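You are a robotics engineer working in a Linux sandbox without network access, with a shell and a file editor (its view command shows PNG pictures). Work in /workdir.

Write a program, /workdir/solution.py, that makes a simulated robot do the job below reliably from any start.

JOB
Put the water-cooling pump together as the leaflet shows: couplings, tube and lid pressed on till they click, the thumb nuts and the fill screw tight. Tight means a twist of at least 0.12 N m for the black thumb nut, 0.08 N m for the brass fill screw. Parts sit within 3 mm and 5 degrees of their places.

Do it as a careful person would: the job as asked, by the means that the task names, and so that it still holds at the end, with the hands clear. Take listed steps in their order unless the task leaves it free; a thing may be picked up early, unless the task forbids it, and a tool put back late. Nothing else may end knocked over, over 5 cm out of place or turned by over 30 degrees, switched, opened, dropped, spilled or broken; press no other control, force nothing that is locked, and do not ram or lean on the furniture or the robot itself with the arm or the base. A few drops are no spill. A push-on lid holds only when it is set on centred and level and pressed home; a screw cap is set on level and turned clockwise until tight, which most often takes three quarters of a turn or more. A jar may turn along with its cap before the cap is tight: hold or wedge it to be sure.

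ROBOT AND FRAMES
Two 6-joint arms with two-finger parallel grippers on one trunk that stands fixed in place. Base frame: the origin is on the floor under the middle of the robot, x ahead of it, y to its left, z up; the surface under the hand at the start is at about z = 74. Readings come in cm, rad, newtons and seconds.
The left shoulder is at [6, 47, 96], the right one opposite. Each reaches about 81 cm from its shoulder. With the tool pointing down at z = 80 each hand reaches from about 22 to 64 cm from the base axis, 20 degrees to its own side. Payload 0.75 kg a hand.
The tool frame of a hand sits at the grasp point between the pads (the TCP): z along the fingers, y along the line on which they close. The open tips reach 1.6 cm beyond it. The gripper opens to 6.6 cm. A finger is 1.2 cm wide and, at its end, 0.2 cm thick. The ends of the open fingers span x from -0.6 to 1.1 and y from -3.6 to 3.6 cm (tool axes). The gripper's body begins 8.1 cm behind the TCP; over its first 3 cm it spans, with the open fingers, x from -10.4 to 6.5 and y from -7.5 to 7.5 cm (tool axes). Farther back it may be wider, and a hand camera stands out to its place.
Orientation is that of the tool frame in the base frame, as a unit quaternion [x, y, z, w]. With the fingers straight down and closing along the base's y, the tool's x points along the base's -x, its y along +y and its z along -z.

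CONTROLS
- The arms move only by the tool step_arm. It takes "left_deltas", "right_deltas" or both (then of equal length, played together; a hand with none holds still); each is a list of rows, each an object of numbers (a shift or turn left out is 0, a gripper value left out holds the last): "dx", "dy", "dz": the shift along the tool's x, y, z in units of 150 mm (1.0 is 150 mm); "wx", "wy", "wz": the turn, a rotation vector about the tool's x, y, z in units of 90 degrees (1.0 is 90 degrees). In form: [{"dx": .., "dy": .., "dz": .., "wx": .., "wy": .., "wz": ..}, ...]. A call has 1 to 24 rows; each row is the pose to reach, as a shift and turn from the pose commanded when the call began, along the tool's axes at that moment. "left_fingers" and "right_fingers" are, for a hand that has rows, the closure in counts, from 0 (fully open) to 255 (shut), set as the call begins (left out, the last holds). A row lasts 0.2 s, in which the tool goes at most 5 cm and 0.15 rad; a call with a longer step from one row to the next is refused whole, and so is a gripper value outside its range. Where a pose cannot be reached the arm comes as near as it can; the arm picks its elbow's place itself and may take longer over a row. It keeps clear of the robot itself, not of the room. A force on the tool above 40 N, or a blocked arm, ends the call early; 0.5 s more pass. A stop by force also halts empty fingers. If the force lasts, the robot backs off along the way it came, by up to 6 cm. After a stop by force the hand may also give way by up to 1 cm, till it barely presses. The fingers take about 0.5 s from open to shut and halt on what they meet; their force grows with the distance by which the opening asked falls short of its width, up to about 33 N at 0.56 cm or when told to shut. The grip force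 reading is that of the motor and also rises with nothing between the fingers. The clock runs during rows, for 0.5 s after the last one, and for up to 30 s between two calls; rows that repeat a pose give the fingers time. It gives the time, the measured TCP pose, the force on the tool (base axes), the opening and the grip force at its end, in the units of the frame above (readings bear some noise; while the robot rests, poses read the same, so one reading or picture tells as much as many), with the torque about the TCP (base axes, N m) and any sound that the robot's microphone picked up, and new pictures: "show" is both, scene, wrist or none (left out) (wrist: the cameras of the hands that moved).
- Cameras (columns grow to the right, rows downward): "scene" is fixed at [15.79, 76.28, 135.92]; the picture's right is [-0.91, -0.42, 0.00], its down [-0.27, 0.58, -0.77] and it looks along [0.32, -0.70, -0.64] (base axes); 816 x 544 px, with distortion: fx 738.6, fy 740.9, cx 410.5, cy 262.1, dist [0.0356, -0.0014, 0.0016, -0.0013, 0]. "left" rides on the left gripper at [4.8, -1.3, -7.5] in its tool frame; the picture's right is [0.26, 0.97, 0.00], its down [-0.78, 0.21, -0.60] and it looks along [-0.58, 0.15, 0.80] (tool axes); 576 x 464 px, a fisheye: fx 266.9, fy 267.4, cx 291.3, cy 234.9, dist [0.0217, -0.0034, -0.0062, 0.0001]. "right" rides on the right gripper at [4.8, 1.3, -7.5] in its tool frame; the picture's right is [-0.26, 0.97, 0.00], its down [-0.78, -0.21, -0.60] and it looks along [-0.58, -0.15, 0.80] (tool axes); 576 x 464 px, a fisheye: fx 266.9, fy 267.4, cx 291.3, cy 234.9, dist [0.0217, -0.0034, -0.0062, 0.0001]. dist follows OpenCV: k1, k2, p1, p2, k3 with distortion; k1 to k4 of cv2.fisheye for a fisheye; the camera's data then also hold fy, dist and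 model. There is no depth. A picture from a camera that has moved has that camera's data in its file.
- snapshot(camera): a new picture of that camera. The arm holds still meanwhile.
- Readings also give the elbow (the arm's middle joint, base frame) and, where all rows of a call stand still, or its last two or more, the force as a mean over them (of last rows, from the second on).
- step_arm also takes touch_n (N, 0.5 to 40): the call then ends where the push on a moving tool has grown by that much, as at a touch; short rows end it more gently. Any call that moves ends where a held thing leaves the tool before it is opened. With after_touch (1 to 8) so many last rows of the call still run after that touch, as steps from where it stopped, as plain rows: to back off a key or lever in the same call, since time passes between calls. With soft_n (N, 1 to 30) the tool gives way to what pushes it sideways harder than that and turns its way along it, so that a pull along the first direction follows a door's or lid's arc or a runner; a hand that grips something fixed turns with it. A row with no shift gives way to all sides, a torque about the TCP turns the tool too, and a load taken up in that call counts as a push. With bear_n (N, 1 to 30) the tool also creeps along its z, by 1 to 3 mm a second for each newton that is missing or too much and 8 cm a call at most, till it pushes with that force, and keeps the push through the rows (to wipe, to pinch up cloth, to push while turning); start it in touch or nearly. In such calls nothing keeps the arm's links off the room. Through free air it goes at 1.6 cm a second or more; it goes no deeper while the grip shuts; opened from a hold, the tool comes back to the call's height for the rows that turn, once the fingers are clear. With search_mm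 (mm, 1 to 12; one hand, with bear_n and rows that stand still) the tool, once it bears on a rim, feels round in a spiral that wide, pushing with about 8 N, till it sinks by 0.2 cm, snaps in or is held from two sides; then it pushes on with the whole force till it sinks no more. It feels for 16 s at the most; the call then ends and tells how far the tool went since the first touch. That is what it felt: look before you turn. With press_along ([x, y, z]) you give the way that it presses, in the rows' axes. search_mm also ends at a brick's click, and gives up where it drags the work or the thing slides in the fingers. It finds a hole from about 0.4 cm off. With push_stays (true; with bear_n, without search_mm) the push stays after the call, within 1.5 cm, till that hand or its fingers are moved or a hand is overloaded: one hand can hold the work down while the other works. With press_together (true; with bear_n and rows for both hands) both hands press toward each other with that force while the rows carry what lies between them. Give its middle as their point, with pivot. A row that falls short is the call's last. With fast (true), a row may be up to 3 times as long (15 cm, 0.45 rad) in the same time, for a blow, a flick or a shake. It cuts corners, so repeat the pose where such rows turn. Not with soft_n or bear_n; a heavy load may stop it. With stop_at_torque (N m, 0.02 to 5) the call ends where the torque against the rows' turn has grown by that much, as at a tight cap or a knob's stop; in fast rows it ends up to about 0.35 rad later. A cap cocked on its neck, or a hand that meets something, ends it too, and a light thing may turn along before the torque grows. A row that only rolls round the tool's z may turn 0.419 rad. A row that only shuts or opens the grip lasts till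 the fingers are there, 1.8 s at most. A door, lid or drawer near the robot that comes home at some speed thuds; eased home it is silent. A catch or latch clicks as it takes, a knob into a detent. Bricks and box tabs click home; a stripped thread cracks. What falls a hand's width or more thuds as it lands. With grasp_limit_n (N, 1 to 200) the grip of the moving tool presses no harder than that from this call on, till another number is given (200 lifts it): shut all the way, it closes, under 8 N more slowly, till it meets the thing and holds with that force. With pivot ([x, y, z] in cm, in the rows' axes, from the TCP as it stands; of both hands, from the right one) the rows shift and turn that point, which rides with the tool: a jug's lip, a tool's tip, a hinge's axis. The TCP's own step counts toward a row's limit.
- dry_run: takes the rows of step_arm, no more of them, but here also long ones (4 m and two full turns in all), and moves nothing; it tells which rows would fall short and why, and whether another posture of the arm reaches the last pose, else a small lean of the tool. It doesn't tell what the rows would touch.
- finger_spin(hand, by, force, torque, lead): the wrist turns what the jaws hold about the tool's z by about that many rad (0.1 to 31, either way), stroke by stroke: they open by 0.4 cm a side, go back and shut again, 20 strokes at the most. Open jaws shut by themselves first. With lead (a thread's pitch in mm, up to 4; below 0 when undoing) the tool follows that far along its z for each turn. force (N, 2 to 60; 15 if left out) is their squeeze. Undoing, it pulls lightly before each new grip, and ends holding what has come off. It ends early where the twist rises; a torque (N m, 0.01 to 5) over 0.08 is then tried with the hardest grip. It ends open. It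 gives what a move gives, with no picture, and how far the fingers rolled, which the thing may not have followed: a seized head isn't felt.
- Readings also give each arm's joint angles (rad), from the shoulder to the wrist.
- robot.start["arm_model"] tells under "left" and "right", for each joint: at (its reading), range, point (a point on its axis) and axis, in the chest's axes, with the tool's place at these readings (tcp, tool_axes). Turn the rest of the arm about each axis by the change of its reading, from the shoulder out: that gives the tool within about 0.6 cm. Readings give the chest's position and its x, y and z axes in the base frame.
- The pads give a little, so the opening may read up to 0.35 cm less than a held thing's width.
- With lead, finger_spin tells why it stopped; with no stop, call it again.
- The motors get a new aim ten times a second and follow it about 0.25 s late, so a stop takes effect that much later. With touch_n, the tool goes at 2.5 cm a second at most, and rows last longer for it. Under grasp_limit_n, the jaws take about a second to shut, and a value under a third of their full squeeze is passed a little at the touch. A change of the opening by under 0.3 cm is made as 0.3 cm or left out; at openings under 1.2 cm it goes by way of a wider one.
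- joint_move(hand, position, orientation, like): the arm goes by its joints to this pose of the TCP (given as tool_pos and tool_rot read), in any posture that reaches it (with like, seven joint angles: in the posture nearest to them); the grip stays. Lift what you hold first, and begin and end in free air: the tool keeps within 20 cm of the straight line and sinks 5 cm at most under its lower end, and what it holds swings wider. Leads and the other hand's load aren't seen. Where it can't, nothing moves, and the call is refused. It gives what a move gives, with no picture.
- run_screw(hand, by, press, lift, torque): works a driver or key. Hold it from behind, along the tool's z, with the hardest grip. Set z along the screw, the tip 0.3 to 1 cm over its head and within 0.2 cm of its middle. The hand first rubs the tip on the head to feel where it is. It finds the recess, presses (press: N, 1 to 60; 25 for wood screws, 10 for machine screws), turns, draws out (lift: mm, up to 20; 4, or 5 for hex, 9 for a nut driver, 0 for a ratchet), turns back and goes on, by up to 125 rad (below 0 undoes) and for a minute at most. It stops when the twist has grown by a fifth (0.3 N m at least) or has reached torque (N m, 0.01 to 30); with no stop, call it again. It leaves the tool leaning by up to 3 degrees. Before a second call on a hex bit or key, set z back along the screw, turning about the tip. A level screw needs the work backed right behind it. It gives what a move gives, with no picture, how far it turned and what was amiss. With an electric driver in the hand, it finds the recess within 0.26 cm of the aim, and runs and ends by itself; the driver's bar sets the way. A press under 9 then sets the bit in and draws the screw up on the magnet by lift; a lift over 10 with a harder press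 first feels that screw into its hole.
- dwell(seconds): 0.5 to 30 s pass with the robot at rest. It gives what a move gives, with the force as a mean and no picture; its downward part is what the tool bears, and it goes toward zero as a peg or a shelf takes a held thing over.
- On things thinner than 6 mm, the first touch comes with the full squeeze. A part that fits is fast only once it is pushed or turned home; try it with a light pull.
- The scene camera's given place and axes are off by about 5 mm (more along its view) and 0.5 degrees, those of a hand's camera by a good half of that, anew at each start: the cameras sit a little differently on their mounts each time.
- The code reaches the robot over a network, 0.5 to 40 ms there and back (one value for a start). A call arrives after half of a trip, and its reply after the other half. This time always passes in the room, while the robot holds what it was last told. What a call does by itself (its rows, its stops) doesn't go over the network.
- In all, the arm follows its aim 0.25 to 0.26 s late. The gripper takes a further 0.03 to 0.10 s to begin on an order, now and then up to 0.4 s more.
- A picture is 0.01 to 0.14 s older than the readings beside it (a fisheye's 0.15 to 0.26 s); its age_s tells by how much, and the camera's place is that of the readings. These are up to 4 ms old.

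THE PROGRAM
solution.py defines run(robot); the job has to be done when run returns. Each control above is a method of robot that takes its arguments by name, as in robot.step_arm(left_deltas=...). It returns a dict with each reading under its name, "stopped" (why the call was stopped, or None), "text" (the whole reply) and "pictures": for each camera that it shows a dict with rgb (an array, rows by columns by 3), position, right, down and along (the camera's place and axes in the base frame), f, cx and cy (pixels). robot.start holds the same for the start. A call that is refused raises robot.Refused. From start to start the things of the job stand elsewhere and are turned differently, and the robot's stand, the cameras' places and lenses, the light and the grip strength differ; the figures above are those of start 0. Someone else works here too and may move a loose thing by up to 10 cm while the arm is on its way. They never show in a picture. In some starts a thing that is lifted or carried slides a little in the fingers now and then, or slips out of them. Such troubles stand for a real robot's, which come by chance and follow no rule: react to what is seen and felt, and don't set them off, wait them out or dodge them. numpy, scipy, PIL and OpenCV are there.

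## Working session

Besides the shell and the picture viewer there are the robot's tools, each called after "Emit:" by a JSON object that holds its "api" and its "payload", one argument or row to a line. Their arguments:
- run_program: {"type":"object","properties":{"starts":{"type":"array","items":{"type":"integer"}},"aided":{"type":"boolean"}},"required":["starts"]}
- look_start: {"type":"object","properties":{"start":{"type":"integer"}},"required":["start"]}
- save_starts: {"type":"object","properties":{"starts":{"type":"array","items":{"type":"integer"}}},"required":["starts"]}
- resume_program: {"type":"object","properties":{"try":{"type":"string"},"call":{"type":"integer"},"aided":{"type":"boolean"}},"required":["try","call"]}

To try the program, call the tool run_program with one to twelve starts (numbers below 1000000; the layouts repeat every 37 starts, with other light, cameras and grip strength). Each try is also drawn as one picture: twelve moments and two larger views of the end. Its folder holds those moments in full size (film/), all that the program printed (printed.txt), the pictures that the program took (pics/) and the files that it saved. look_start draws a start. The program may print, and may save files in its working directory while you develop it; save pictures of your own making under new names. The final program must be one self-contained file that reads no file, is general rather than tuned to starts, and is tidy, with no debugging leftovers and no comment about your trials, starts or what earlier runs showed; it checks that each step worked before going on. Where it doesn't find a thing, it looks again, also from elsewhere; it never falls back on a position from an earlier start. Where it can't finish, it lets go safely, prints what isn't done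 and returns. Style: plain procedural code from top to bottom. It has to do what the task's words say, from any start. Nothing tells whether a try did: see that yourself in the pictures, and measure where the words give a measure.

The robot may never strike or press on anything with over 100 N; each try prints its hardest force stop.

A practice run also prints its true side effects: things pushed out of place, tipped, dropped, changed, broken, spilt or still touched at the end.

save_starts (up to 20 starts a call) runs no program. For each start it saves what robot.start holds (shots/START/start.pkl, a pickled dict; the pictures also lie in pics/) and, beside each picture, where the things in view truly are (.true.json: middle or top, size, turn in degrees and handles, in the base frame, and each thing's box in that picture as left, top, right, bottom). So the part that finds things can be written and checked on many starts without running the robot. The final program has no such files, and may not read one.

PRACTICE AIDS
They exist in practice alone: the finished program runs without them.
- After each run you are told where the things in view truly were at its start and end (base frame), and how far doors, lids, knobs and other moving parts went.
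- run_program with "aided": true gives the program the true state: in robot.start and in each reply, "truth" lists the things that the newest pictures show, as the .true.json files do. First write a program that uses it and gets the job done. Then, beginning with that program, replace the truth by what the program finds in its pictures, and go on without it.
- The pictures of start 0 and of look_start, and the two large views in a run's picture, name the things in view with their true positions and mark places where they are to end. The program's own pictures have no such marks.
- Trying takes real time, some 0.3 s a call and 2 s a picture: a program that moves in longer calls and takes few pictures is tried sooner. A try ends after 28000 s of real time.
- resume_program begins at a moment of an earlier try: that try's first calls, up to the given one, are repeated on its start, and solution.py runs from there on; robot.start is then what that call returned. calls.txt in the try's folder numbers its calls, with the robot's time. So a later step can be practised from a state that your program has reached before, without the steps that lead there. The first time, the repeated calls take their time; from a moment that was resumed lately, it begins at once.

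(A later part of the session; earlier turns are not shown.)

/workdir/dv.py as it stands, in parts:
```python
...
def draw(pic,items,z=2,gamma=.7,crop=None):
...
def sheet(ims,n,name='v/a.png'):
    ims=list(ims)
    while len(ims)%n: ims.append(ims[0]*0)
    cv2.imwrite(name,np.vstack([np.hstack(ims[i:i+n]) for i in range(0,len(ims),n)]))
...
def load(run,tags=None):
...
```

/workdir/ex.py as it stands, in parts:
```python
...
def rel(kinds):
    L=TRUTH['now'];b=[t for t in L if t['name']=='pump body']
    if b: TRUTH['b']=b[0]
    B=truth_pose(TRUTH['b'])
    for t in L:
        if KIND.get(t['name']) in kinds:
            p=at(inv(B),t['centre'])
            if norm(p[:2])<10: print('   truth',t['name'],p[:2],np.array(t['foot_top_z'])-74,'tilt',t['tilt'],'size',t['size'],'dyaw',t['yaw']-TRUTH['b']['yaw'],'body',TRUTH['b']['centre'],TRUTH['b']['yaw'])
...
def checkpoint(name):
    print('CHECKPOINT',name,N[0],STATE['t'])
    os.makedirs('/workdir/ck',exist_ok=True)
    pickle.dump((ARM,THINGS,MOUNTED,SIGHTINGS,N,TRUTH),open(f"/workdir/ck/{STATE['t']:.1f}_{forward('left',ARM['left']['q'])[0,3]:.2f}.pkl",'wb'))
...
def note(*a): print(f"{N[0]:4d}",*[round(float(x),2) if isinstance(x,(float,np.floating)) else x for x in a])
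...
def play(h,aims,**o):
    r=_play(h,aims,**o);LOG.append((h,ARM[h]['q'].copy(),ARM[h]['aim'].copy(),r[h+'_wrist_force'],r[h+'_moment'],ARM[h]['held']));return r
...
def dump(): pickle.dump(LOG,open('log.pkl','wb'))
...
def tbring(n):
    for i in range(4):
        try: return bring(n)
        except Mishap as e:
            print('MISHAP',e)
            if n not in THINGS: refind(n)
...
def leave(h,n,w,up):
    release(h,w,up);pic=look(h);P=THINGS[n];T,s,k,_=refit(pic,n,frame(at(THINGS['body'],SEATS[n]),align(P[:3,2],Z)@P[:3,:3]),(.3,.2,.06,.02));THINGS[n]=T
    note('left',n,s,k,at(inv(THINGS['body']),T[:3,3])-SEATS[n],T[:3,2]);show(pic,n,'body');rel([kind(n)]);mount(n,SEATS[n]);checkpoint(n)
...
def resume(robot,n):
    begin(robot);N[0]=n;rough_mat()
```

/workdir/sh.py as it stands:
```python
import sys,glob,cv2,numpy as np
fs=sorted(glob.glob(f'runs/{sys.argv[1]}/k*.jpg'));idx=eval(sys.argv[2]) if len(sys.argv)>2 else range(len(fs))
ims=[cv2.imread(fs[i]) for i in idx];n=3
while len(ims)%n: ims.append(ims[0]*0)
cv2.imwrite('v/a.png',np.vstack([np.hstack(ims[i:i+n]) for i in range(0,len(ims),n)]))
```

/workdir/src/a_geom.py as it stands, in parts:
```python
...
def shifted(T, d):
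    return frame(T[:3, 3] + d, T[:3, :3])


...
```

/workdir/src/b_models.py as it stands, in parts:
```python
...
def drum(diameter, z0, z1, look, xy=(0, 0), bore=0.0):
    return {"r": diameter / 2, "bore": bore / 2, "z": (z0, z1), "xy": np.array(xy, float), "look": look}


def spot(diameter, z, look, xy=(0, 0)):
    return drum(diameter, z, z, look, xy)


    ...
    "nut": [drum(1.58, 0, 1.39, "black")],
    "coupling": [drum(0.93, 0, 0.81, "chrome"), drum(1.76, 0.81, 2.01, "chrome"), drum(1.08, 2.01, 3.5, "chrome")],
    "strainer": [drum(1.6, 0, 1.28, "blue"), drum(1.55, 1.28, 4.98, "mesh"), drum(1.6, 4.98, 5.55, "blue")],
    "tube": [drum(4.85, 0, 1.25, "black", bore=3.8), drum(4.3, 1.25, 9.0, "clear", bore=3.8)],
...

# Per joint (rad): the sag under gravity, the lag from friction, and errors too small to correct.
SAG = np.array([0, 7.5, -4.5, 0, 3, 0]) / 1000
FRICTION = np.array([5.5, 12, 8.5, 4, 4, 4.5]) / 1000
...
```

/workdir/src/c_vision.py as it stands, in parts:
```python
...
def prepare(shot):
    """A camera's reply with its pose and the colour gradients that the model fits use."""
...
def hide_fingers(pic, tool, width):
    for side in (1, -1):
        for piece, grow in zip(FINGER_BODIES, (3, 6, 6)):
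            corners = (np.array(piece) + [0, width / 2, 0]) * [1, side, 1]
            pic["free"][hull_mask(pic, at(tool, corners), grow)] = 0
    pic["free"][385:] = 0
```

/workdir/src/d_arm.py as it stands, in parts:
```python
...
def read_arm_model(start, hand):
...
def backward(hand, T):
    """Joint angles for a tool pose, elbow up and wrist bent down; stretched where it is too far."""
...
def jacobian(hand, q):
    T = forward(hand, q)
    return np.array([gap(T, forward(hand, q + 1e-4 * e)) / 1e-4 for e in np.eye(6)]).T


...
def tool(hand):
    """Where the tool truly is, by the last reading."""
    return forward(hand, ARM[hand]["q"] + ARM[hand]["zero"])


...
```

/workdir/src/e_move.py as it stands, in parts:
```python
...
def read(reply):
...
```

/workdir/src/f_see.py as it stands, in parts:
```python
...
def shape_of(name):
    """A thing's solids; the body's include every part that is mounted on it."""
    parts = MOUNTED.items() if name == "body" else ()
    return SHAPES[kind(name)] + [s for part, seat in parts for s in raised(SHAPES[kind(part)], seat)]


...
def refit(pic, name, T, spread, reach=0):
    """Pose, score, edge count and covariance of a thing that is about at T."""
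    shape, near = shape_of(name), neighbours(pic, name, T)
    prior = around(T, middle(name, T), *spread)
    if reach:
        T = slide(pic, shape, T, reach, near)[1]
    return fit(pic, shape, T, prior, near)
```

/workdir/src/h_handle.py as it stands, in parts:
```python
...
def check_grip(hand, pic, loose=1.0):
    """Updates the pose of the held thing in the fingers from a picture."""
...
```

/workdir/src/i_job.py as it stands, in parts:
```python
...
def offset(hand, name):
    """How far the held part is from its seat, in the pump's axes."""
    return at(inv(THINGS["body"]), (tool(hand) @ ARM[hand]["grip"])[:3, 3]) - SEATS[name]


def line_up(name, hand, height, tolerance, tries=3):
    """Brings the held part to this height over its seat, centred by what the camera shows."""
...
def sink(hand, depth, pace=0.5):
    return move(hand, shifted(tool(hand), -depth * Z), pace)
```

Emit:
{"api": "resume_program", "payload": {
  "try": "026_start7",
  "call": 179,
  "aided": true
}}

```text
start 7: the program ran to its end; ended at 363 s after 48 calls; force stops 0; side effects: none; picture: runs/027_start7/film.png
truly, at the start (base frame, cm): pump body middle [38.3, 10.3, 77.4], turned 89.0 degrees; orange impeller middle [49.9, 17.0, 75.1], turned -111.0 degrees; red seal ring middle [30.0, 24.7, 75.5], turned -101.0 degrees; white pump top middle [46.2, 29.2, 75.6], turned -127.0 degrees; blue strainer middle [37.2, -2.6, 76.8], turned -43.0 degrees; black thumb nut middle [44.6, -4.9, 74.7], turned -29.0 degrees; black thumb nut middle [24.0, -20.9, 74.7], turned -111.0 degrees; black thumb nut middle [28.2, -22.2, 74.7], turned -148.0 degrees; black thumb nut middle [25.1, 5.6, 74.7], turned 46.0 degrees; chrome hose coupling middle [46.4, -10.1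, 74.9], turned -79.0 degrees; chrome hose coupling middle [49.8, 9.0, 74.9], turned 176.0 degrees; clear reservoir tube middle [25.2, -12.3, 76.3], turned 167.0 degrees; black reservoir lid middle [28.3, -28.5, 75.0], turned -119.0 degrees; brass fill screw middle [44.5, -17.4, 75.0], turned -13.0 degrees; fitting holder middle [36.6, -18.0, 74.7], turned -90.0 degrees; seal holder middle [30.0, 24.7, 74.9], turned -101.0 degrees
truly, at the end (base frame, cm): pump body middle [29.4, 7.1, 77.4], turned 89.0 degrees; white pump top middle [29.4, 7.1, 79.6], turned 89.0 degrees; blue strainer middle [37.2, -2.6, 76.8], turned -43.0 degrees; black thumb nut middle [44.6, -4.9, 74.7], turned -29.0 degrees; black thumb nut middle [24.0, -20.9, 74.7], turned -111.0 degrees; black thumb nut middle [28.2, -22.2, 74.7], turned -148.0 degrees; black thumb nut middle [47.5, -29.8, 74.7], turned 60.0 degrees; chrome hose coupling middle [46.4, -10.1, 74.9], turned -79.0 degrees; chrome hose coupling middle [41.4, 19.7, 75.7], turned 86.0 degrees; clear reservoir tube middle [25.2, -12.3, 76.3], turned 167.0 degrees; black reservoir lid middle [28.3, -28.5, 75.0], turned -119.0 degrees; brass fill screw middle [44.5, -17.4, 75.0], turned -13.0 degrees; seal holder middle [30.0, 24.7, 74.9], turned -101.0 degrees; key switch middle [34.7, -46.9, 75.5], turned -90.0 degrees; key switch middle [34.7, -50.5, 75.5], turned -90.0 degrees; key switch middle [38.5, -46.9, 75.5], turned -90.0 degrees
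01] e [  0.74  -8.47 -10.69  -2.46  10.78   2.71]
 186 1.5 0 0 0 0 moved [ 0.42 -0.01 -0.18] [-0.04 -1.18 -0.02] F [-2.94 -0.15 15.5 ] M [0.   0.54 0.04] e [  0.14 -19.18 -12.08  -1.35  16.65   1.65]
 187 2 0 0 0 0 moved [ 0.47 -0.01 -0.18] [-0.04 -1.18  0.08] F [-7.35 -0.18 25.  ] M [-0.01  0.88  0.06] e [  0.   -28.69 -16.34  -1.71  30.41   0.39]
 188 2.5 0 0 0 0 moved [ 0.47 -0.   -0.19] [-0.09 -1.34  0.08] F [-9.08 -0.86 33.9 ] M [0.   1.14 0.06] e [  0.61 -40.48 -15.98  -3.22  39.11   2.25]
 189 2 0.5 0 0 0 moved [ 0.48  0.   -0.19] [-0.09 -1.08  0.08] F [-21.36  -0.04  24.9 ] M [0.01 0.21 0.03] e [  0.83 -39.74   4.73  -2.7   22.14   1.6 ]
 190 2 -0.5 0 0 0 moved [ 0.44 -0.03 -0.15] [-0.18 -2.15 -0.03] F [ 0.98 -0.51 20.3 ] M [-0.02  0.64  0.08] e [  0.75 -25.91 -22.6   -4.88  16.83   4.81]
 191 2 0 0.5 0 0 moved [ 0.43 -0.01 -0.16] [-0.28 -1.95 -0.09] F [-13.62  -2.59  21.  ] M [0.   0.21 0.18] e [ -9.76 -36.7   -2.21  -6.73  10.97  -3.72]
 192 2 0 -0.5 0 0 moved [ 0.46 -0.03 -0.16] [ 0.02 -1.79 -0.02] F [-11.34   2.48  22.2 ] M [-0.01  0.16 -0.14] e [ 10.87 -34.43  -6.32  -0.42  15.16  11.9 ]
 193 2 0 0 0.02 0 moved [ 0.45 -0.05 -0.17] [ 0.74 -1.94  0.09] F [-15.29   0.01  23.2 ] M [-0.09  0.25  0.05] e [  2.08 -35.81  -3.55  -9.8   11.09   7.58]
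 194 2 0 0 -0.02 0 moved [ 0.43  0.02 -0.17] [-0.9  -1.75  0.06] F [-15.99  -0.73  22.1 ] M [0.04 0.16 0.01] e [ -1.45 -34.7   -5.43   5.42  15.53  -6.18]
 195 2 0 0 0 0.02 moved [ 0.46  0.   -0.2 ] [-0.25 -0.77  0.08] F [-12.79   0.2   21.7 ] M [-0.1   0.14 -0.02] e [  2.05 -34.58  -4.18  -6.03  11.15   4.55]
 196 2 0 0 0 -0.02 moved [ 0.43 -0.03 -0.15] [ 0.02 -2.31  0.07] F [-4.95  0.42 25.6 ] M [-0.05  0.94  0.04] e [ -0.87 -30.21 -15.24  -0.23  31.23  -1.14]
 197 1 0 0 0 0 moved [ 0.36 -0.05 -0.16] [-0.03 -1.69 -0.02] F [-4.46 -0.12  5.3 ] M [-0.01 -0.15  0.02] e [ -0.93 -15.06   1.42  -0.31  -9.86  -0.68]
 198 0 0 0 0 0 moved [-0.17 -0.04 -0.14] [ 0.05 -0.1  -0.  ] F [ 0.29 -0.66 -3.7 ] M [ 0.01 -0.09  0.01] e [-1.31  5.2   5.62  1.54 -6.54 -2.52]
 200 relay coupling 2 left [49.07  9.05 75.66] -34 0 [41. 20. 74.]
 205 check coupling 2 0.65 95 [-0.23  0.4   0.04 -0.   -0.01  0.01]
 211 took coupling 2 0.05 1.66
 213 grip coupling 2 0.77 87 [ 0.11  0.   -0.08  0.    0.04 -0.02] 1.66
 218 grip coupling 2 0.69 83 [-0.01  0.01  0.02 -0.   -0.04  0.01] 1.66
 220 down coupling 2 [ 0.12 -0.19  0.16 -0.   -0.    0.  ]
 227 check coupling 2 0.73 103 [ 0.   -0.09  0.    0.   -0.   -0.  ]
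CHECKPOINT up 227 363.1
```

```bash
cd /workdir; head -4 runs/027_start7/printed.txt; cat > an26.py <<'E'
from ex import *
d=pickle.load(open('shots/7/start.pkl','rb'))
for h in HANDS: read_arm_model(d,h)
L=pickle.load(open(sys.argv[1],'rb'))
E=[];Tq=[]
for h,q,aim,F,M,held in L:
    J=jacobian(h,q);J[:3]/=100
    Tq.append(J.T@np.r_[F,M]);E.append(q-aim)
E,Tq=np.array(E),np.array(Tq);print(np.c_[E*1000,Tq]);print(L[0][1])
for j in range(6):
    c=np.polyfit(E[:,j],Tq[:,j],1);print(j,c,'res',np.std(Tq[:,j]-np.polyval(c,E[:,j])).round(2))
E
python3 an26.py runs/027_start7/log.pkl
```

```text
/workdir/ck/289.7_29.15.pkl
 184 0.5 0 0 0 0 moved [ 0.25  0.01 -0.02] [ 0.01 -0.77 -0.01] F [-0.31 -0.87  2.3 ] M [0.03 0.14 0.04] e [ 0.06 -2.43 -6.63  0.22  1.65  0.06]
 185 1 0 0 0 0 moved [ 0.32 -0.   -0.17] [-0.09 -0.82 -0.01] F [-3.58  0.15  9.6 ] M [ 0.03  0.17 -0.01] e [  0.74  -8.47 -10.69  -2.46  10.78   2.71]
 186 1.5 0 0 0 0 moved [ 0.42 -0.01 -0.18] [-0.04 -1.18 -0.02] F [-2.94 -0.15 15.5 ] M [0.   0.54 0.04] e [  0.14 -19.18 -12.08  -1.35  16.65   1.65]
[[  0.06  -2.43  -6.63   0.22   1.65   0.06  -0.33  -0.81  -0.31  -0.13   0.18  -0.04]
 [  0.74  -8.47 -10.69  -2.46  10.78   2.71   0.07  -3.46  -0.8    0.08   0.8    0.02]
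 [  0.14 -19.18 -12.08  -1.35  16.65   1.65  -0.01  -5.75  -2.14   0.01   0.96  -0.03]
 [  0.   -28.69 -16.34  -1.71  30.41   0.39   0.02  -8.9   -2.45   0.01   2.08  -0.04]
 [  0.61 -40.48 -15.98  -3.22  39.11   2.25  -0.26 -12.26  -3.72  -0.06   2.56  -0.03]
 [  0.83 -39.74   4.73  -2.7   22.14   1.6    0.13  -7.53   2.3    0.02   4.21  -0.02]
 [  0.75 -25.91 -22.6   -4.88  16.83   4.81  -0.14  -8.3   -4.78  -0.06   0.16  -0.07]
 [ -9.76 -36.7   -2.21  -6.73  10.97  -3.72  -0.87  -6.94   0.27  -0.45   2.64  -0.17]
 [ 10.87 -34.43  -6.32  -0.42  15.16  11.9    0.99  -7.84  -0.96   0.5    2.15   0.14]
 [  2.08 -35.81  -3.55  -9.8   11.09   7.58   0.13  -7.62   0.4   -0.05   2.99  -0.05]
 [ -1.45 -34.7   -5.43   5.42  15.53  -6.18  -0.22  -7.12   0.87  -0.04   3.07  -0.01]
 [  2.05 -34.58  -4.18  -6.03  11.15   4.55   0.13  -7.43  -0.26   0.01   2.49   0.02]
 [ -0.87 -30.21 -15.24  -0.23  31.23  -1.14   0.25  -9.44  -3.51   0.09   1.56  -0.02]
 [ -0.93 -15.06   1.42  -0.31  -9.86  -0.68  -0.01  -1.8    0.27  -0.03   0.68  -0.02]
 [ -1.31   5.2    5.62   1.54  -6.54  -2.52  -0.27   1.45   0.69  -0.11  -0.13  -0.01]]
[-1.    0.46  1.78  0.03  0.86  0.03]
0 [88.6  -0.05] res 0.16
1 [226.58  -0.49] res 1.56
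2 [225.48   0.7 ] res 0.71
3 [13.33  0.01] res 0.18
4 [47.44  1.07] res 1.07
5 [ 7.88 -0.03] res 0.05
```

```bash
cd /workdir; cat >> an26.py <<'E'
q=L[0][1];r=way(q[0]);t=np.cross(Z,r);M3=np.array([r,t,Z])
W=np.array([np.r_[M3@np.array(l[3]),M3@np.array(l[4])] for l in L])
A,res,_,_=np.linalg.lstsq(np.c_[E[:,[1,2,4]],np.ones(len(E))],W[:,[0,2,4]],rcond=None);print(A.T,np.sqrt(res/len(E)))
J=jacobian('left',q);J[:3]/=100;J=np.kron(np.eye(2),M3)@J
Jp=J[np.ix_([0,2,4],[1,2,4])];print(Jp);print(Jp.T@A.T[:,:3]);print('invJT',np.linalg.inv(Jp.T))
A,res,_,_=np.linalg.lstsq(np.c_[E[:,[0,3,5]],np.ones(len(E))],W[:,[1,3,5]],rcond=None);print(A.T,np.sqrt(res/len(E)))
Jp=J[np.ix_([1,3,5],[0,3,5])];print(Jp.T@A.T[:,:3])
E
python3 an26.py runs/027_start7/log.pkl | tail -22
```

```text
2 [225.48   0.7 ] res 0.71
3 [13.33  0.01] res 0.18
4 [47.44  1.07] res 1.07
5 [ 7.88 -0.03] res 0.05
[[ 360.9  -547.45 -102.21   -1.47]
 [-488.64 -116.28  273.83    0.71]
 [   4.96  -15.11   23.59    0.03]] [1.94 0.67 0.11]
[[-0.14 -0.38 -0.2 ]
 [-0.43 -0.25 -0.01]
 [ 1.    1.    1.  ]]
[[164.65 112.58 -80.06]
 [-13.88 223.92  -4.31]
 [-62.5   95.18  41.43]]
invJT [[ 2.57 -4.6   2.03]
 [-2.02 -0.63  2.65]
 [ 0.5  -0.92  1.43]]
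[[224.9   27.54  11.56  -0.24]
 [-18.64  18.61  16.33   0.01]
 [-16.72  -3.47   2.86   0.02]] [0.38 0.02 0.02]
[[80.31  8.41  7.85]
 [29.64 20.95 12.83]
 [15.81  4.34 -2.09]]
```

```bash
cd /workdir
python3 - <<'E'
s=open('src/b_models.py').read()
s+='''STIFFNESS = np.array([60, 265, 227, 10, 37, 10]) * 100.0
'''
s=s.replace("# Per joint (rad): the sag under gravity, the lag from friction, and errors too small to correct.","# Per joint: the sag under gravity, the lag from friction, errors too small to correct (rad), and N cm per rad.")
open('src/b_models.py','w').write(s)
s=open('src/e_move.py').read()
s+='''

def pressing(hand, T, force):
    """The motor aims with which the tool, stopped at T, pushes straight down with this force."""
    q = backward(hand, T)
    extra = -force * jacobian(hand, q)[2] / STIFFNESS
    return q - ARM[hand]["zero"] - SAG + extra + np.sign(extra) * FRICTION * [0, 1, 1, 0, 0, 0]
'''
open('src/e_move.py','w').write(s)
E
cat > solution.py <<'E'
import sys,re; sys.path.insert(0,'/workdir')
from ex import *
def run(robot):
    resume(robot,227);n='coupling 2'
    h=tbring(n);a=ARM[h];line_up(n,h,1.1,.08);checkpoint('lined')
    sink(h,offset(h,n)[2]-.5);note('at',offset(h,n),a['force'])
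    T=tool(h)
    for F in (2,5,8,11,14,17,20,24,28):
        r=play(h,[pressing(h,shifted(T,-.3*Z),F)]*3);note(F,offset(h,n),gap(T,tool(h))[3:]/DEG,a['force'],r[h+'_moment'],a['width'])
    play(h,[a['q']-SAG]*2);note('relaxed',offset(h,n))
    leave(h,n,3.0,4)
E
```

```text
(no output)
```

Emit:
{"api": "resume_program", "payload": {
  "try": "027_start7",
  "call": 227,
  "aided": true
}}

```text
start 7: the program ran to its end; ended at 412 s after 42 calls; force stops 0; side effects: none; picture: runs/028_start7/film.png
truly, at the start (base frame, cm): pump body middle [38.3, 10.3, 77.4], turned 89.0 degrees; orange impeller middle [49.9, 17.0, 75.1], turned -111.0 degrees; red seal ring middle [30.0, 24.7, 75.5], turned -101.0 degrees; white pump top middle [46.2, 29.2, 75.6], turned -127.0 degrees; blue strainer middle [37.2, -2.6, 76.8], turned -43.0 degrees; black thumb nut middle [44.6, -4.9, 74.7], turned -29.0 degrees; black thumb nut middle [24.0, -20.9, 74.7], turned -111.0 degrees; black thumb nut middle [28.2, -22.2, 74.7], turned -148.0 degrees; black thumb nut middle [25.1, 5.6, 74.7], turned 46.0 degrees; chrome hose coupling middle [46.4, -10.1, 74.9], turned -79.0 degrees; chrome hose coupling middle [49.8, 9.0, 74.9], turned 176.0 degrees; clear reservoir tube middle [25.2, -12.3, 76.3], turned 167.0 degrees; black reservoir lid middle [28.3, -28.5, 75.0], turned -119.0 degrees; brass fill screw middle [44.5, -17.4, 75.0], turned -13.0 degrees; fitting holder middle [36.6, -18.0, 74.7], turned -90.0 degrees; seal holder middle [30.0, 24.7, 74.9], turned -101.0 degrees
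truly, at the end (base frame, cm): pump body middle [29.4, 7.1, 77.4], turned 89.0 degrees; white pump top middle [29.4, 7.1, 79.6], turned 89.0 degrees; blue strainer middle [37.2, -2.6, 76.8], turned -43.0 degrees; black thumb nut middle [44.6, -4.9, 74.7], turned -29.0 degrees; black thumb nut middle [24.0, -20.9, 74.7], turned -111.0 degrees; black thumb nut middle [28.2, -22.2, 74.7], turned -148.0 degrees; black thumb nut middle [47.5, -29.8, 74.7], turned 60.0 degrees; chrome hose coupling middle [46.4, -10.1, 74.9], turned -79.0 degrees; chrome hose coupling middle [31.3, 8.5, 81.1], turned 30.0 degrees; clear reservoir tube middle [25.2, -12.3, 76.3], turned 167.0 degrees; black reservoir lid middle [28.3, -28.5, 75.0], turned -119.0 degrees; brass fill screw middle [44.5, -17.4, 75.0], turned -13.0 degrees; seal holder middle [30.0, 24.7, 74.9], turned -101.0 degrees; key switch middle [34.7, -46.9, 75.5], turned -90.0 degrees; key switch middle [34.7, -50.5, 75.5], turned -90.0 degrees; key switch middle [38.5, -46.9, 75.5], turned -90.0 degrees
/workdir/ck/363.1_40.97.pkl
 228 bring coupling 2 left [41.36 19.48 76.7 ]
 232 check coupling 2 0.71 67 [-0.09  0.13 -0.01 -0.   -0.   -0.13]
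 236 took coupling 2 0.12 1.64
 238 grip coupling 2 0.76 70 [ 0.18  0.04 -0.08  0.01  0.08 -0.01] 1.64
 242 grip coupling 2 0.76 69 [-0.12  0.02  0.15 -0.   -0.05 -0.  ] 1.64
 242 pump 0.88 465 [-0.06 -0.01 -0.03 -0.    0.    0.  ]
 246 grip coupling 2 0.68 67 [-0.01  0.    0.01  0.   -0.   -0.  ] 1.64
 246 pump 0.86 487 [-0.   -0.04 -0.    0.    0.    0.  ]
 246 lined [-0.04 -0.09  1.  ]
 250 grip coupling 2 0.7 67 [-0.01  0.    0.01  0.   -0.   -0.  ] 1.64
 250 pump 0.83 488 [-0.02  0.15 -0.    0.    0.   -0.  ]
 250 lined [-0.16 -0.06  1.09]
 254 grip coupling 2 0.67 69 [ 0.01  0.    0.01 -0.    0.01  0.  ] 1.64
 254 pump 0.87 485 [ 0.01 -0.19 -0.01 -0.    0.    0.  ]
 254 lined [0.16 0.08 1.11]
CHECKPOINT lined 254 395.7
 255 at [0.22 0.04 0.61] [ 2.2 -4.2 -0.4]
 256 2 [0.21 0.04 0.6 ] [ 0. -0.  0.] [-0.4  0.5 12.3] [0.27, 0.19, 0.05] 1.64
 257 5 [0.17 0.03 0.57] [-0.17 -0.15  0.01] [ 0.6 -2.7 13.4] [0.28, 0.05, 0.04] 1.64
 258 8 [0.15 0.03 0.54] [-0.09 -0.25 -0.08] [ 1.1 -3.  15.1] [0.27, 0.28, 0.0] 1.64
 259 11 [0.08 0.08 0.38] [-0.17 -0.33 -0.23] [ 1.5 -3.4 15.3] [0.19, 0.19, 0.06] 1.64
 260 14 [-0.03  0.08  0.23] [-0.25 -0.41 -0.22] [ 4.4 -7.2 14. ] [0.23, 0.11, -0.13] 1.64
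 261 17 [-0.03  0.1   0.  ] [-0.41 -0.4  -0.21] [  6.4 -11.1  16. ] [0.21, 0.18, 0.02] 1.64
 262 20 [ 0.02  0.13 -0.14] [-0.16 -0.34 -0.21] [ 1.  -2.3 13.9] [-0.31, -0.04, 0.1] 1.64
 263 24 [ 0.06  0.11 -0.21] [ 0.09 -0.28 -0.21] [ 0.5 -0.4 17.1] [-0.25, -0.06, -0.01] 1.64
 264 28 [ 0.06  0.11 -0.21] [ 0.09 -0.28 -0.21] [ 5.6 -9.3 22.1] [0.27, 0.29, 0.02] 1.64
 265 relaxed [ 0.08  0.06 -0.18]
 269 left coupling 2 0.43 78 [ 0.2  -0.5   0.07] [-0.16  0.02  0.99]
   truth chrome hose coupling [ 1.43 -1.88] [6.  8.2] tilt 90 size [1.8, 1.8, 3.5] dyaw -59.0 body [29.4, 7.1, 77.4] 89.0
CHECKPOINT coupling 2 269 412.2
```

```bash
cd /workdir; python3 sh.py 028_start7; ls runs/028_start7 runs/028_start7/pics
```

```text
runs/028_start7:
calls.txt
film
film.png
k00.jpg
k01.jpg
k02.jpg
k03.jpg
pics
printed.txt
solution.py

runs/028_start7/pics:
268_left.json
268_left.png
273_left.json
273_left.png
280_left.json
280_left.png
284_left.json
284_left.png
288_left.json
288_left.png
292_left.json
292_left.png
296_left.json
296_left.png
312_left.json
312_left.png
```

View /workdir/v/a.png

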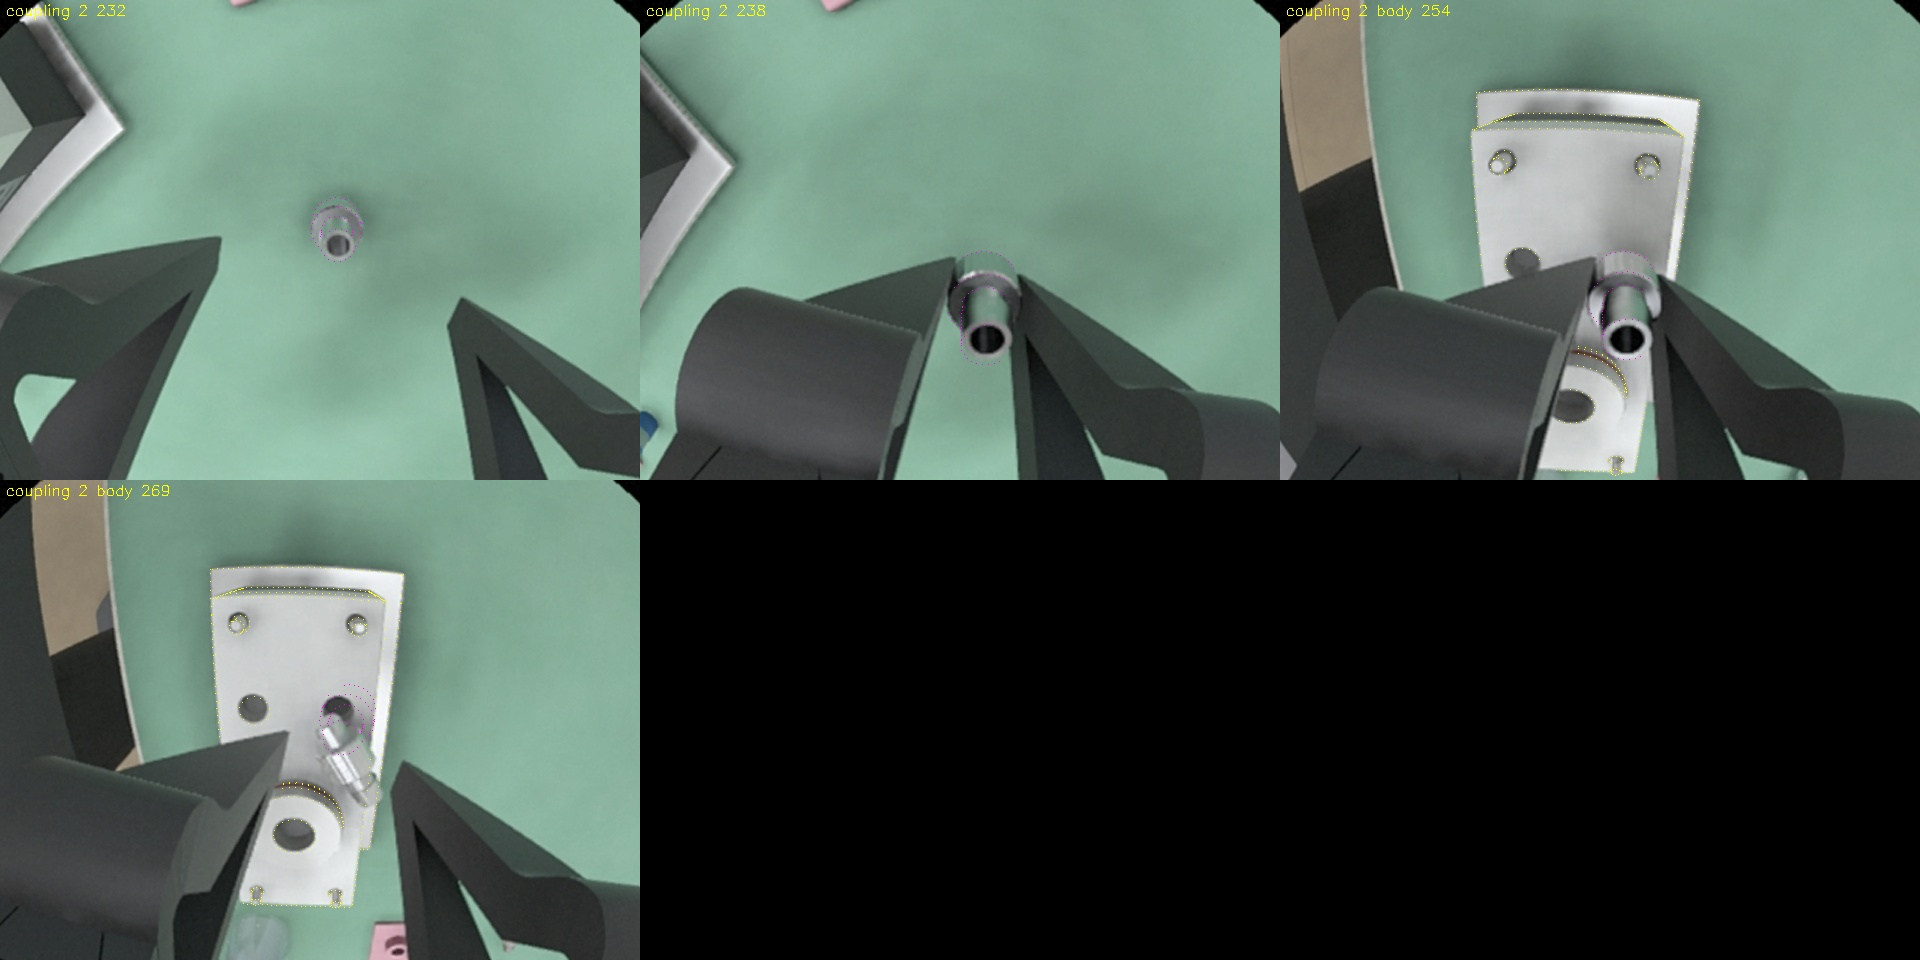

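```bash
cd /workdir; cat > zoom.py <<'E'
import sys,cv2,numpy as np
ims=[]
for a in sys.argv[1:]:
    f,x,y,s=a.split(',');im=cv2.imread(f);s=int(s)
    im=cv2.getRectSubPix(im,(s,s),(int(x),int(y)));im=cv2.resize(im,(480,480),interpolation=cv2.INTER_CUBIC);ims.append((255*(im/255.)**.7).astype(np.uint8))
while len(ims)%3: ims.append(ims[0]*0)
cv2.imwrite('v/a.png',np.vstack([np.hstack(ims[i:i+3]) for i in range(0,len(ims),3)]))
E
ls runs/027_start7/pics; P=runs/028_start7/pics; python3 zoom.py $P/268_left.png,298,153,70 $P/273_left.png,304,205,100 $P/296_left.png,304,205,100 $P/312_left.png,305,180,100 $(ls runs/027_start7/pics/*.png | sed -n 2p),304,205,120 $(ls runs/027_start7/pics/*.png | sed -n 3p),304,205,120
```

```text
214_left.json
214_left.png
243_left.json
243_left.png
251_left.json
251_left.png
257_left.json
257_left.png
266_left.json
266_left.png
```

View /workdir/v/a.png

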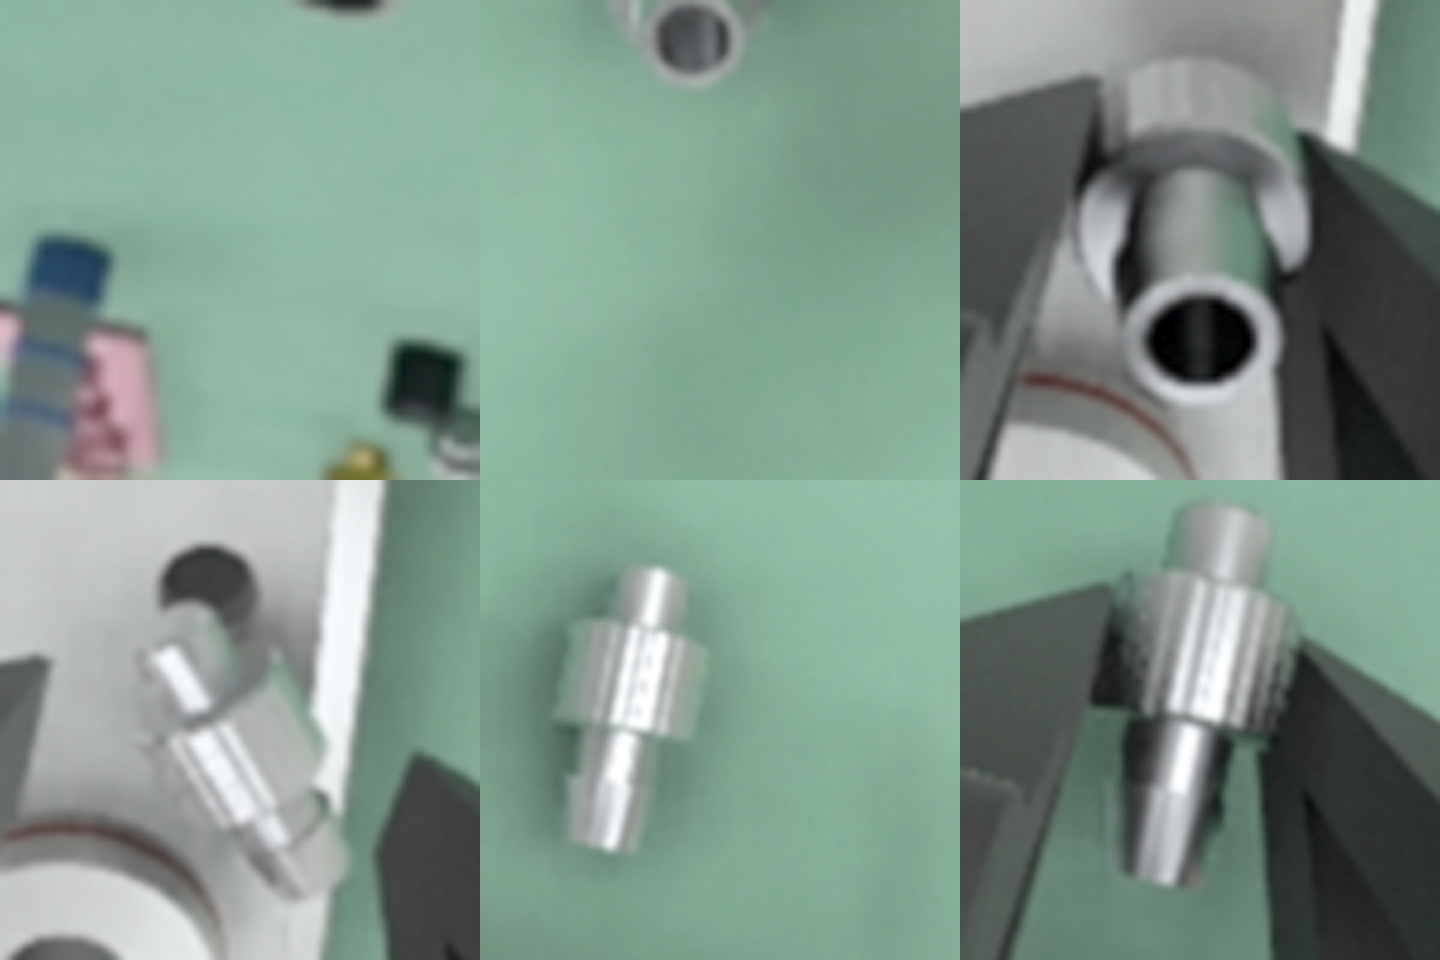

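```bash
cd /workdir; cat >> ex.py <<'E'
RAW=[]
_look=_dv.look
def look(h):
    pic=_look(h);a=ARM[h]
    RAW.append(dict(n=N[0],hand=h,shot=STATE['r']['pictures'][h],T=pic['T'],q=a['q'].copy(),tool=tool(h),w=a['width'],held=a['held'],things={k:v.copy() for k,v in THINGS.items()},mounted=dict(MOUNTED),truth=STATE['r'].get('truth')))
    pickle.dump(RAW[-1],open(f'raw{N[0]:04d}.pkl','wb'));RAW.clear()
    return pic
_dv.look=look
def raw(run,n):
    d=pickle.load(open(f'/workdir/runs/{run}/raw{n:04d}.pkl','rb'));pic=prepare(d['shot']);pic.update(T=d['T'],hand=d['hand'],q=d['q']);hide_fingers(pic,d['tool'],d['w'])
    THINGS.clear();THINGS.update(d['things']);MOUNTED.clear();MOUNTED.update(d['mounted']);return pic,d
E
python3 - <<'E'
s=open('/workdir/src/b_models.py').read()
old=s[s.index('    "coupling": ['):s.index('    "strainer": [')]
s=s.replace(old,'''    "coupling": [drum(0.92, 0, 0.8, "chrome"), drum(1.74, 0.8, 2.0, "chrome"), drum(0.97, 2.0, 3.49, "chrome"),
                 spot(0.92, 3.5, "bright"), spot(0.64, 3.501, "hole")],
''')
open('/workdir/src/b_models.py','w').write(s)
E
cat > solution.py <<'E'
import sys,re; sys.path.insert(0,'/workdir')
from ex import *
def run(robot):
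    resume(robot,227);n='coupling 2'
    GRIPS['coupling']=((0, 0, 2.6), 0.35, 1.05, 3.0, 200);WIDTHS['coupling']=1.1
    h=tbring(n);a=ARM[h];line_up(n,h,1.1,.08);rel(['coupling']);checkpoint('lined')
    for z in (.8,.6,.4):
        sink(h,offset(h,n)[2]-z);pic=look(h);check_grip(h,pic,.5);note('at',offset(h,n),a['force']);rel(['coupling'])
    checkpoint('in')
E
```

```text
(no output)
```

Emit:
{"api": "resume_program", "payload": {
  "try": "027_start7",
  "call": 227,
  "aided": true
}}

```text
start 7: the program crashed; ended at 420 s after 48 calls; force stops 0; side effects: pump coupling1 is still touched; picture: runs/029_start7/film.png
truly, at the start (base frame, cm): pump body middle [38.3, 10.3, 77.4], turned 89.0 degrees; orange impeller middle [49.9, 17.0, 75.1], turned -111.0 degrees; red seal ring middle [30.0, 24.7, 75.5], turned -101.0 degrees; white pump top middle [46.2, 29.2, 75.6], turned -127.0 degrees; blue strainer middle [37.2, -2.6, 76.8], turned -43.0 degrees; black thumb nut middle [44.6, -4.9, 74.7], turned -29.0 degrees; black thumb nut middle [24.0, -20.9, 74.7], turned -111.0 degrees; black thumb nut middle [28.2, -22.2, 74.7], turned -148.0 degrees; black thumb nut middle [25.1, 5.6, 74.7], turned 46.0 degrees; chrome hose coupling middle [46.4, -10.1, 74.9], turned -79.0 degrees; chrome hose coupling middle [49.8, 9.0, 74.9], turned 176.0 degrees; clear reservoir tube middle [25.2, -12.3, 76.3], turned 167.0 degrees; black reservoir lid middle [28.3, -28.5, 75.0], turned -119.0 degrees; brass fill screw middle [44.5, -17.4, 75.0], turned -13.0 degrees; fitting holder middle [36.6, -18.0, 74.7], turned -90.0 degrees; seal holder middle [30.0, 24.7, 74.9], turned -101.0 degrees
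truly, at the end (base frame, cm): pump body middle [29.4, 7.1, 77.4], turned 89.0 degrees; white pump top middle [29.4, 7.1, 79.6], turned 89.0 degrees; blue strainer middle [37.2, -2.6, 76.8], turned -43.0 degrees; black thumb nut middle [44.6, -4.9, 74.7], turned -29.0 degrees; black thumb nut middle [24.0, -20.9, 74.7], turned -111.0 degrees; black thumb nut middle [28.2, -22.2, 74.7], turned -148.0 degrees; black thumb nut middle [47.5, -29.8, 74.7], turned 60.0 degrees; chrome hose coupling middle [46.4, -10.1, 74.9], turned -79.0 degrees; chrome hose coupling middle [41.7, 19.6, 78.6], turned 88.0 degrees; clear reservoir tube middle [25.2, -12.3, 76.3], turned 167.0 degrees; black reservoir lid middle [28.3, -28.5, 75.0], turned -119.0 degrees; brass fill screw middle [44.5, -17.4, 75.0], turned -13.0 degrees; seal holder middle [30.0, 24.7, 74.9], turned -101.0 degrees; key switch middle [34.7, -46.9, 75.5], turned -90.0 degrees; key switch middle [34.7, -50.5, 75.5], turned -90.0 degrees; key switch middle [38.5, -46.9, 75.5], turned -90.0 degrees
/workdir/ck/363.1_40.97.pkl
 228 bring coupling 2 left [41.36 19.48 77.65]
 232 check coupling 2 0.67 98 [-0.04  0.11 -0.    0.    0.   -0.  ]
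 239 took coupling 2 0.11 1.64
MISHAP the coupling 2 is not in the fingers
REFOUND coupling 2 [41.5 19.6 74. ]
 242 bring coupling 2 left [41.75 19.35 77.65]
 245 check coupling 2 0.69 99 [-0.27  0.14  0.    0.    0.   -0.  ]
 251 took coupling 2 0.23 1.64
MISHAP the coupling 2 is not in the fingers
REFOUND coupling 2 [41.5 19.6 74. ]
 254 bring coupling 2 left [41.75 19.35 77.65]
 258 check coupling 2 0.6 98 [-0.33  0.17 -0.    0.    0.    0.  ]
 262 took coupling 2 0.07 1.64
MISHAP the coupling 2 is not in the fingers
REFOUND coupling 2 [41.6 19.6 74. ]
 265 bring coupling 2 left [41.85 19.35 77.65]
 268 check coupling 2 0.64 98 [-0.21  0.12  0.   -0.    0.    0.  ]
 273 took coupling 2 0.07 1.61
MISHAP the coupling 2 is not in the fingers
REFOUND coupling 2 [41.7 19.6 74. ]
Traceback (most recent call last):
  File "solution.py", line 6, in run
    h=tbring(n);a=ARM[h];line_up(n,h,1.1,.08);rel(['coupling']);checkpoint('lined')
                  ~~~^^^
KeyError: None
```

```bash
cd /workdir; sed -i 's/((0, 0, 2.6), 0.35, 1.05, 3.0, 200)/((0, 0, 2.95), 0.35, 1.05, 3.0, 200)/; s/h=tbring(n)/h=bring(n)/' solution.py; cat > zz.py <<'E'
from ex import *
run=sys.argv[1];ims=[]
for a in sys.argv[2:]:
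    n,name,crop=(a.split(',')+['90'])[:3];pic,d=raw(run,int(n))
    if d['held']: THINGS[d['held']]=THINGS[d['held']]
    T,s,k,cov=refit(pic,name,THINGS[name],(.3,.05,.03,.03),8);print(n,name,s,k,gap(THINGS[name],T),np.sqrt(np.diag(cov)))
    ims.append(cv2.resize(draw(pic,[(shape_of(name),T)],z=480//int(crop),crop=int(crop)),(480,480)))
sheet(ims,3)
E
python3 zz.py 029_start7 "232,coupling 2,60" "241,coupling 2,96" "245,coupling 2,60"
```

```text
232 coupling 2 0.6760955326159308 98 [-0.06  0.15 -0.01  0.02 -0.    0.  ] [0.02 0.01 0.05 0.01 0.01 0.03]
241 coupling 2 0.5603004508311155 108 [-0.1   0.17  0.    0.03  0.04 -0.  ] [0.02 0.01 0.04 0.01 0.01 0.03]
245 coupling 2 0.7011794103538538 111 [-0.32  0.18 -0.    0.01  0.02 -0.  ] [0.02 0.01 0.05 0.01 0.01 0.03]
```

Emit:
{"api": "resume_program", "payload": {
  "try": "027_start7",
  "call": 227,
  "aided": true
}}

```text
start 7: the program ran to its end; ended at 396 s after 29 calls; force stops 0; side effects: pump coupling1 is still touched; picture: runs/030_start7/film.png
truly, at the start (base frame, cm): pump body middle [38.3, 10.3, 77.4], turned 89.0 degrees; orange impeller middle [49.9, 17.0, 75.1], turned -111.0 degrees; red seal ring middle [30.0, 24.7, 75.5], turned -101.0 degrees; white pump top middle [46.2, 29.2, 75.6], turned -127.0 degrees; blue strainer middle [37.2, -2.6, 76.8], turned -43.0 degrees; black thumb nut middle [44.6, -4.9, 74.7], turned -29.0 degrees; black thumb nut middle [24.0, -20.9, 74.7], turned -111.0 degrees; black thumb nut middle [28.2, -22.2, 74.7], turned -148.0 degrees; black thumb nut middle [25.1, 5.6, 74.7], turned 46.0 degrees; chrome hose coupling middle [46.4, -10.1, 74.9], turned -79.0 degrees; chrome hose coupling middle [49.8, 9.0, 74.9], turned 176.0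 degrees; clear reservoir tube middle [25.2, -12.3, 76.3], turned 167.0 degrees; black reservoir lid middle [28.3, -28.5, 75.0], turned -119.0 degrees; brass fill screw middle [44.5, -17.4, 75.0], turned -13.0 degrees; fitting holder middle [36.6, -18.0, 74.7], turned -90.0 degrees; seal holder middle [30.0, 24.7, 74.9], turned -101.0 degrees
truly, at the end (base frame, cm): pump body middle [29.4, 7.1, 77.4], turned 89.0 degrees; white pump top middle [29.4, 7.0, 79.6], turned 88.0 degrees; blue strainer middle [37.2, -2.6, 76.8], turned -43.0 degrees; black thumb nut middle [44.6, -4.9, 74.7], turned -29.0 degrees; black thumb nut middle [24.0, -20.9, 74.7], turned -111.0 degrees; black thumb nut middle [28.2, -22.2, 74.7], turned -148.0 degrees; black thumb nut middle [47.5, -29.8, 74.7], turned 60.0 degrees; chrome hose coupling middle [46.4, -10.1, 74.9], turned -79.0 degrees; chrome hose coupling middle [31.0, 10.0, 81.8], turned 29.0 degrees; clear reservoir tube middle [25.2, -12.3, 76.3], turned 167.0 degrees; black reservoir lid middle [28.3, -28.5, 75.0], turned -119.0 degrees; brass fill screw middle [44.5, -17.4, 75.0], turned -13.0 degrees; seal holder middle [30.0, 24.7, 74.9], turned -101.0 degrees; key switch middle [34.7, -46.9, 75.5], turned -90.0 degrees; key switch middle [34.7, -50.5, 75.5], turned -90.0 degrees; fitting holder middle [36.6, -18.0, 74.7], turned -90.0 degrees
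/workdir/ck/363.1_40.97.pkl
 228 bring coupling 2 left [41.36 19.48 78.  ]
 232 check coupling 2 0.6 98 [-0.03  0.2  -0.    0.    0.    0.  ]
 236 took coupling 2 0.08 0.96
 238 grip coupling 2 0.76 65 [ 0.11  0.03  0.05  0.    0.07 -0.  ] 0.96
 242 grip coupling 2 0.78 62 [-0.01  0.02 -0.06 -0.01 -0.03  0.  ] 0.96
 242 pump 0.89 422 [-0.07 -0.03 -0.02 -0.    0.    0.  ]
 246 grip coupling 2 0.78 62 [-0.03 -0.   -0.   -0.   -0.01  0.  ] 0.96
 246 pump 0.86 425 [-0.03 -0.04 -0.01 -0.    0.    0.  ]
 246 lined [-0.06 -0.09  1.15]
 250 grip coupling 2 0.82 62 [-0.01 -0.   -0.   -0.   -0.    0.  ] 0.96
 250 pump 0.85 418 [ 0.    0.01 -0.    0.    0.   -0.  ]
 250 lined [-0.    0.03  1.06]
   truth chrome hose coupling [ 3.03 -1.55] [ 6.5 10. ] tilt 2 size [1.8, 1.8, 3.5] dyaw -60.0 body [29.4, 7.1, 77.4] 89.0
CHECKPOINT lined 250 392.1
 252 grip coupling 2 0.82 63 [-0.01 -0.01 -0.   -0.   -0.   -0.  ] 0.96
 252 at [-0.    0.07  0.78] [ 1.1 -2.7 -1.1]
   truth chrome hose coupling [ 3.03 -1.45] [6.2 9.8] tilt 2 size [1.8, 1.8, 3.5] dyaw -60.0 body [29.4, 7.1, 77.4] 89.0
 254 grip coupling 2 0.82 63 [-0.   -0.   -0.01 -0.   -0.   -0.  ] 0.96
 254 at [-0.09  0.04  0.77] [ 3.4 -6.   1.6]
   truth chrome hose coupling [ 2.93 -1.55] [6.2 9.7] tilt 2 size [1.8, 1.8, 3.5] dyaw -60.0 body [29.4, 7.1, 77.4] 89.0
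 256 grip coupling 2 0.8 63 [ 0.   -0.   -0.01  0.    0.   -0.  ] 0.96
 256 at [-0.08  0.03  0.63] [-0.6  1.3  0.5]
   truth chrome hose coupling [ 2.93 -1.55] [6.  9.6] tilt 2 size [1.8, 1.8, 3.5] dyaw -60.0 body [29.4, 7.1, 77.4] 89.0
CHECKPOINT in 256 396.4
```

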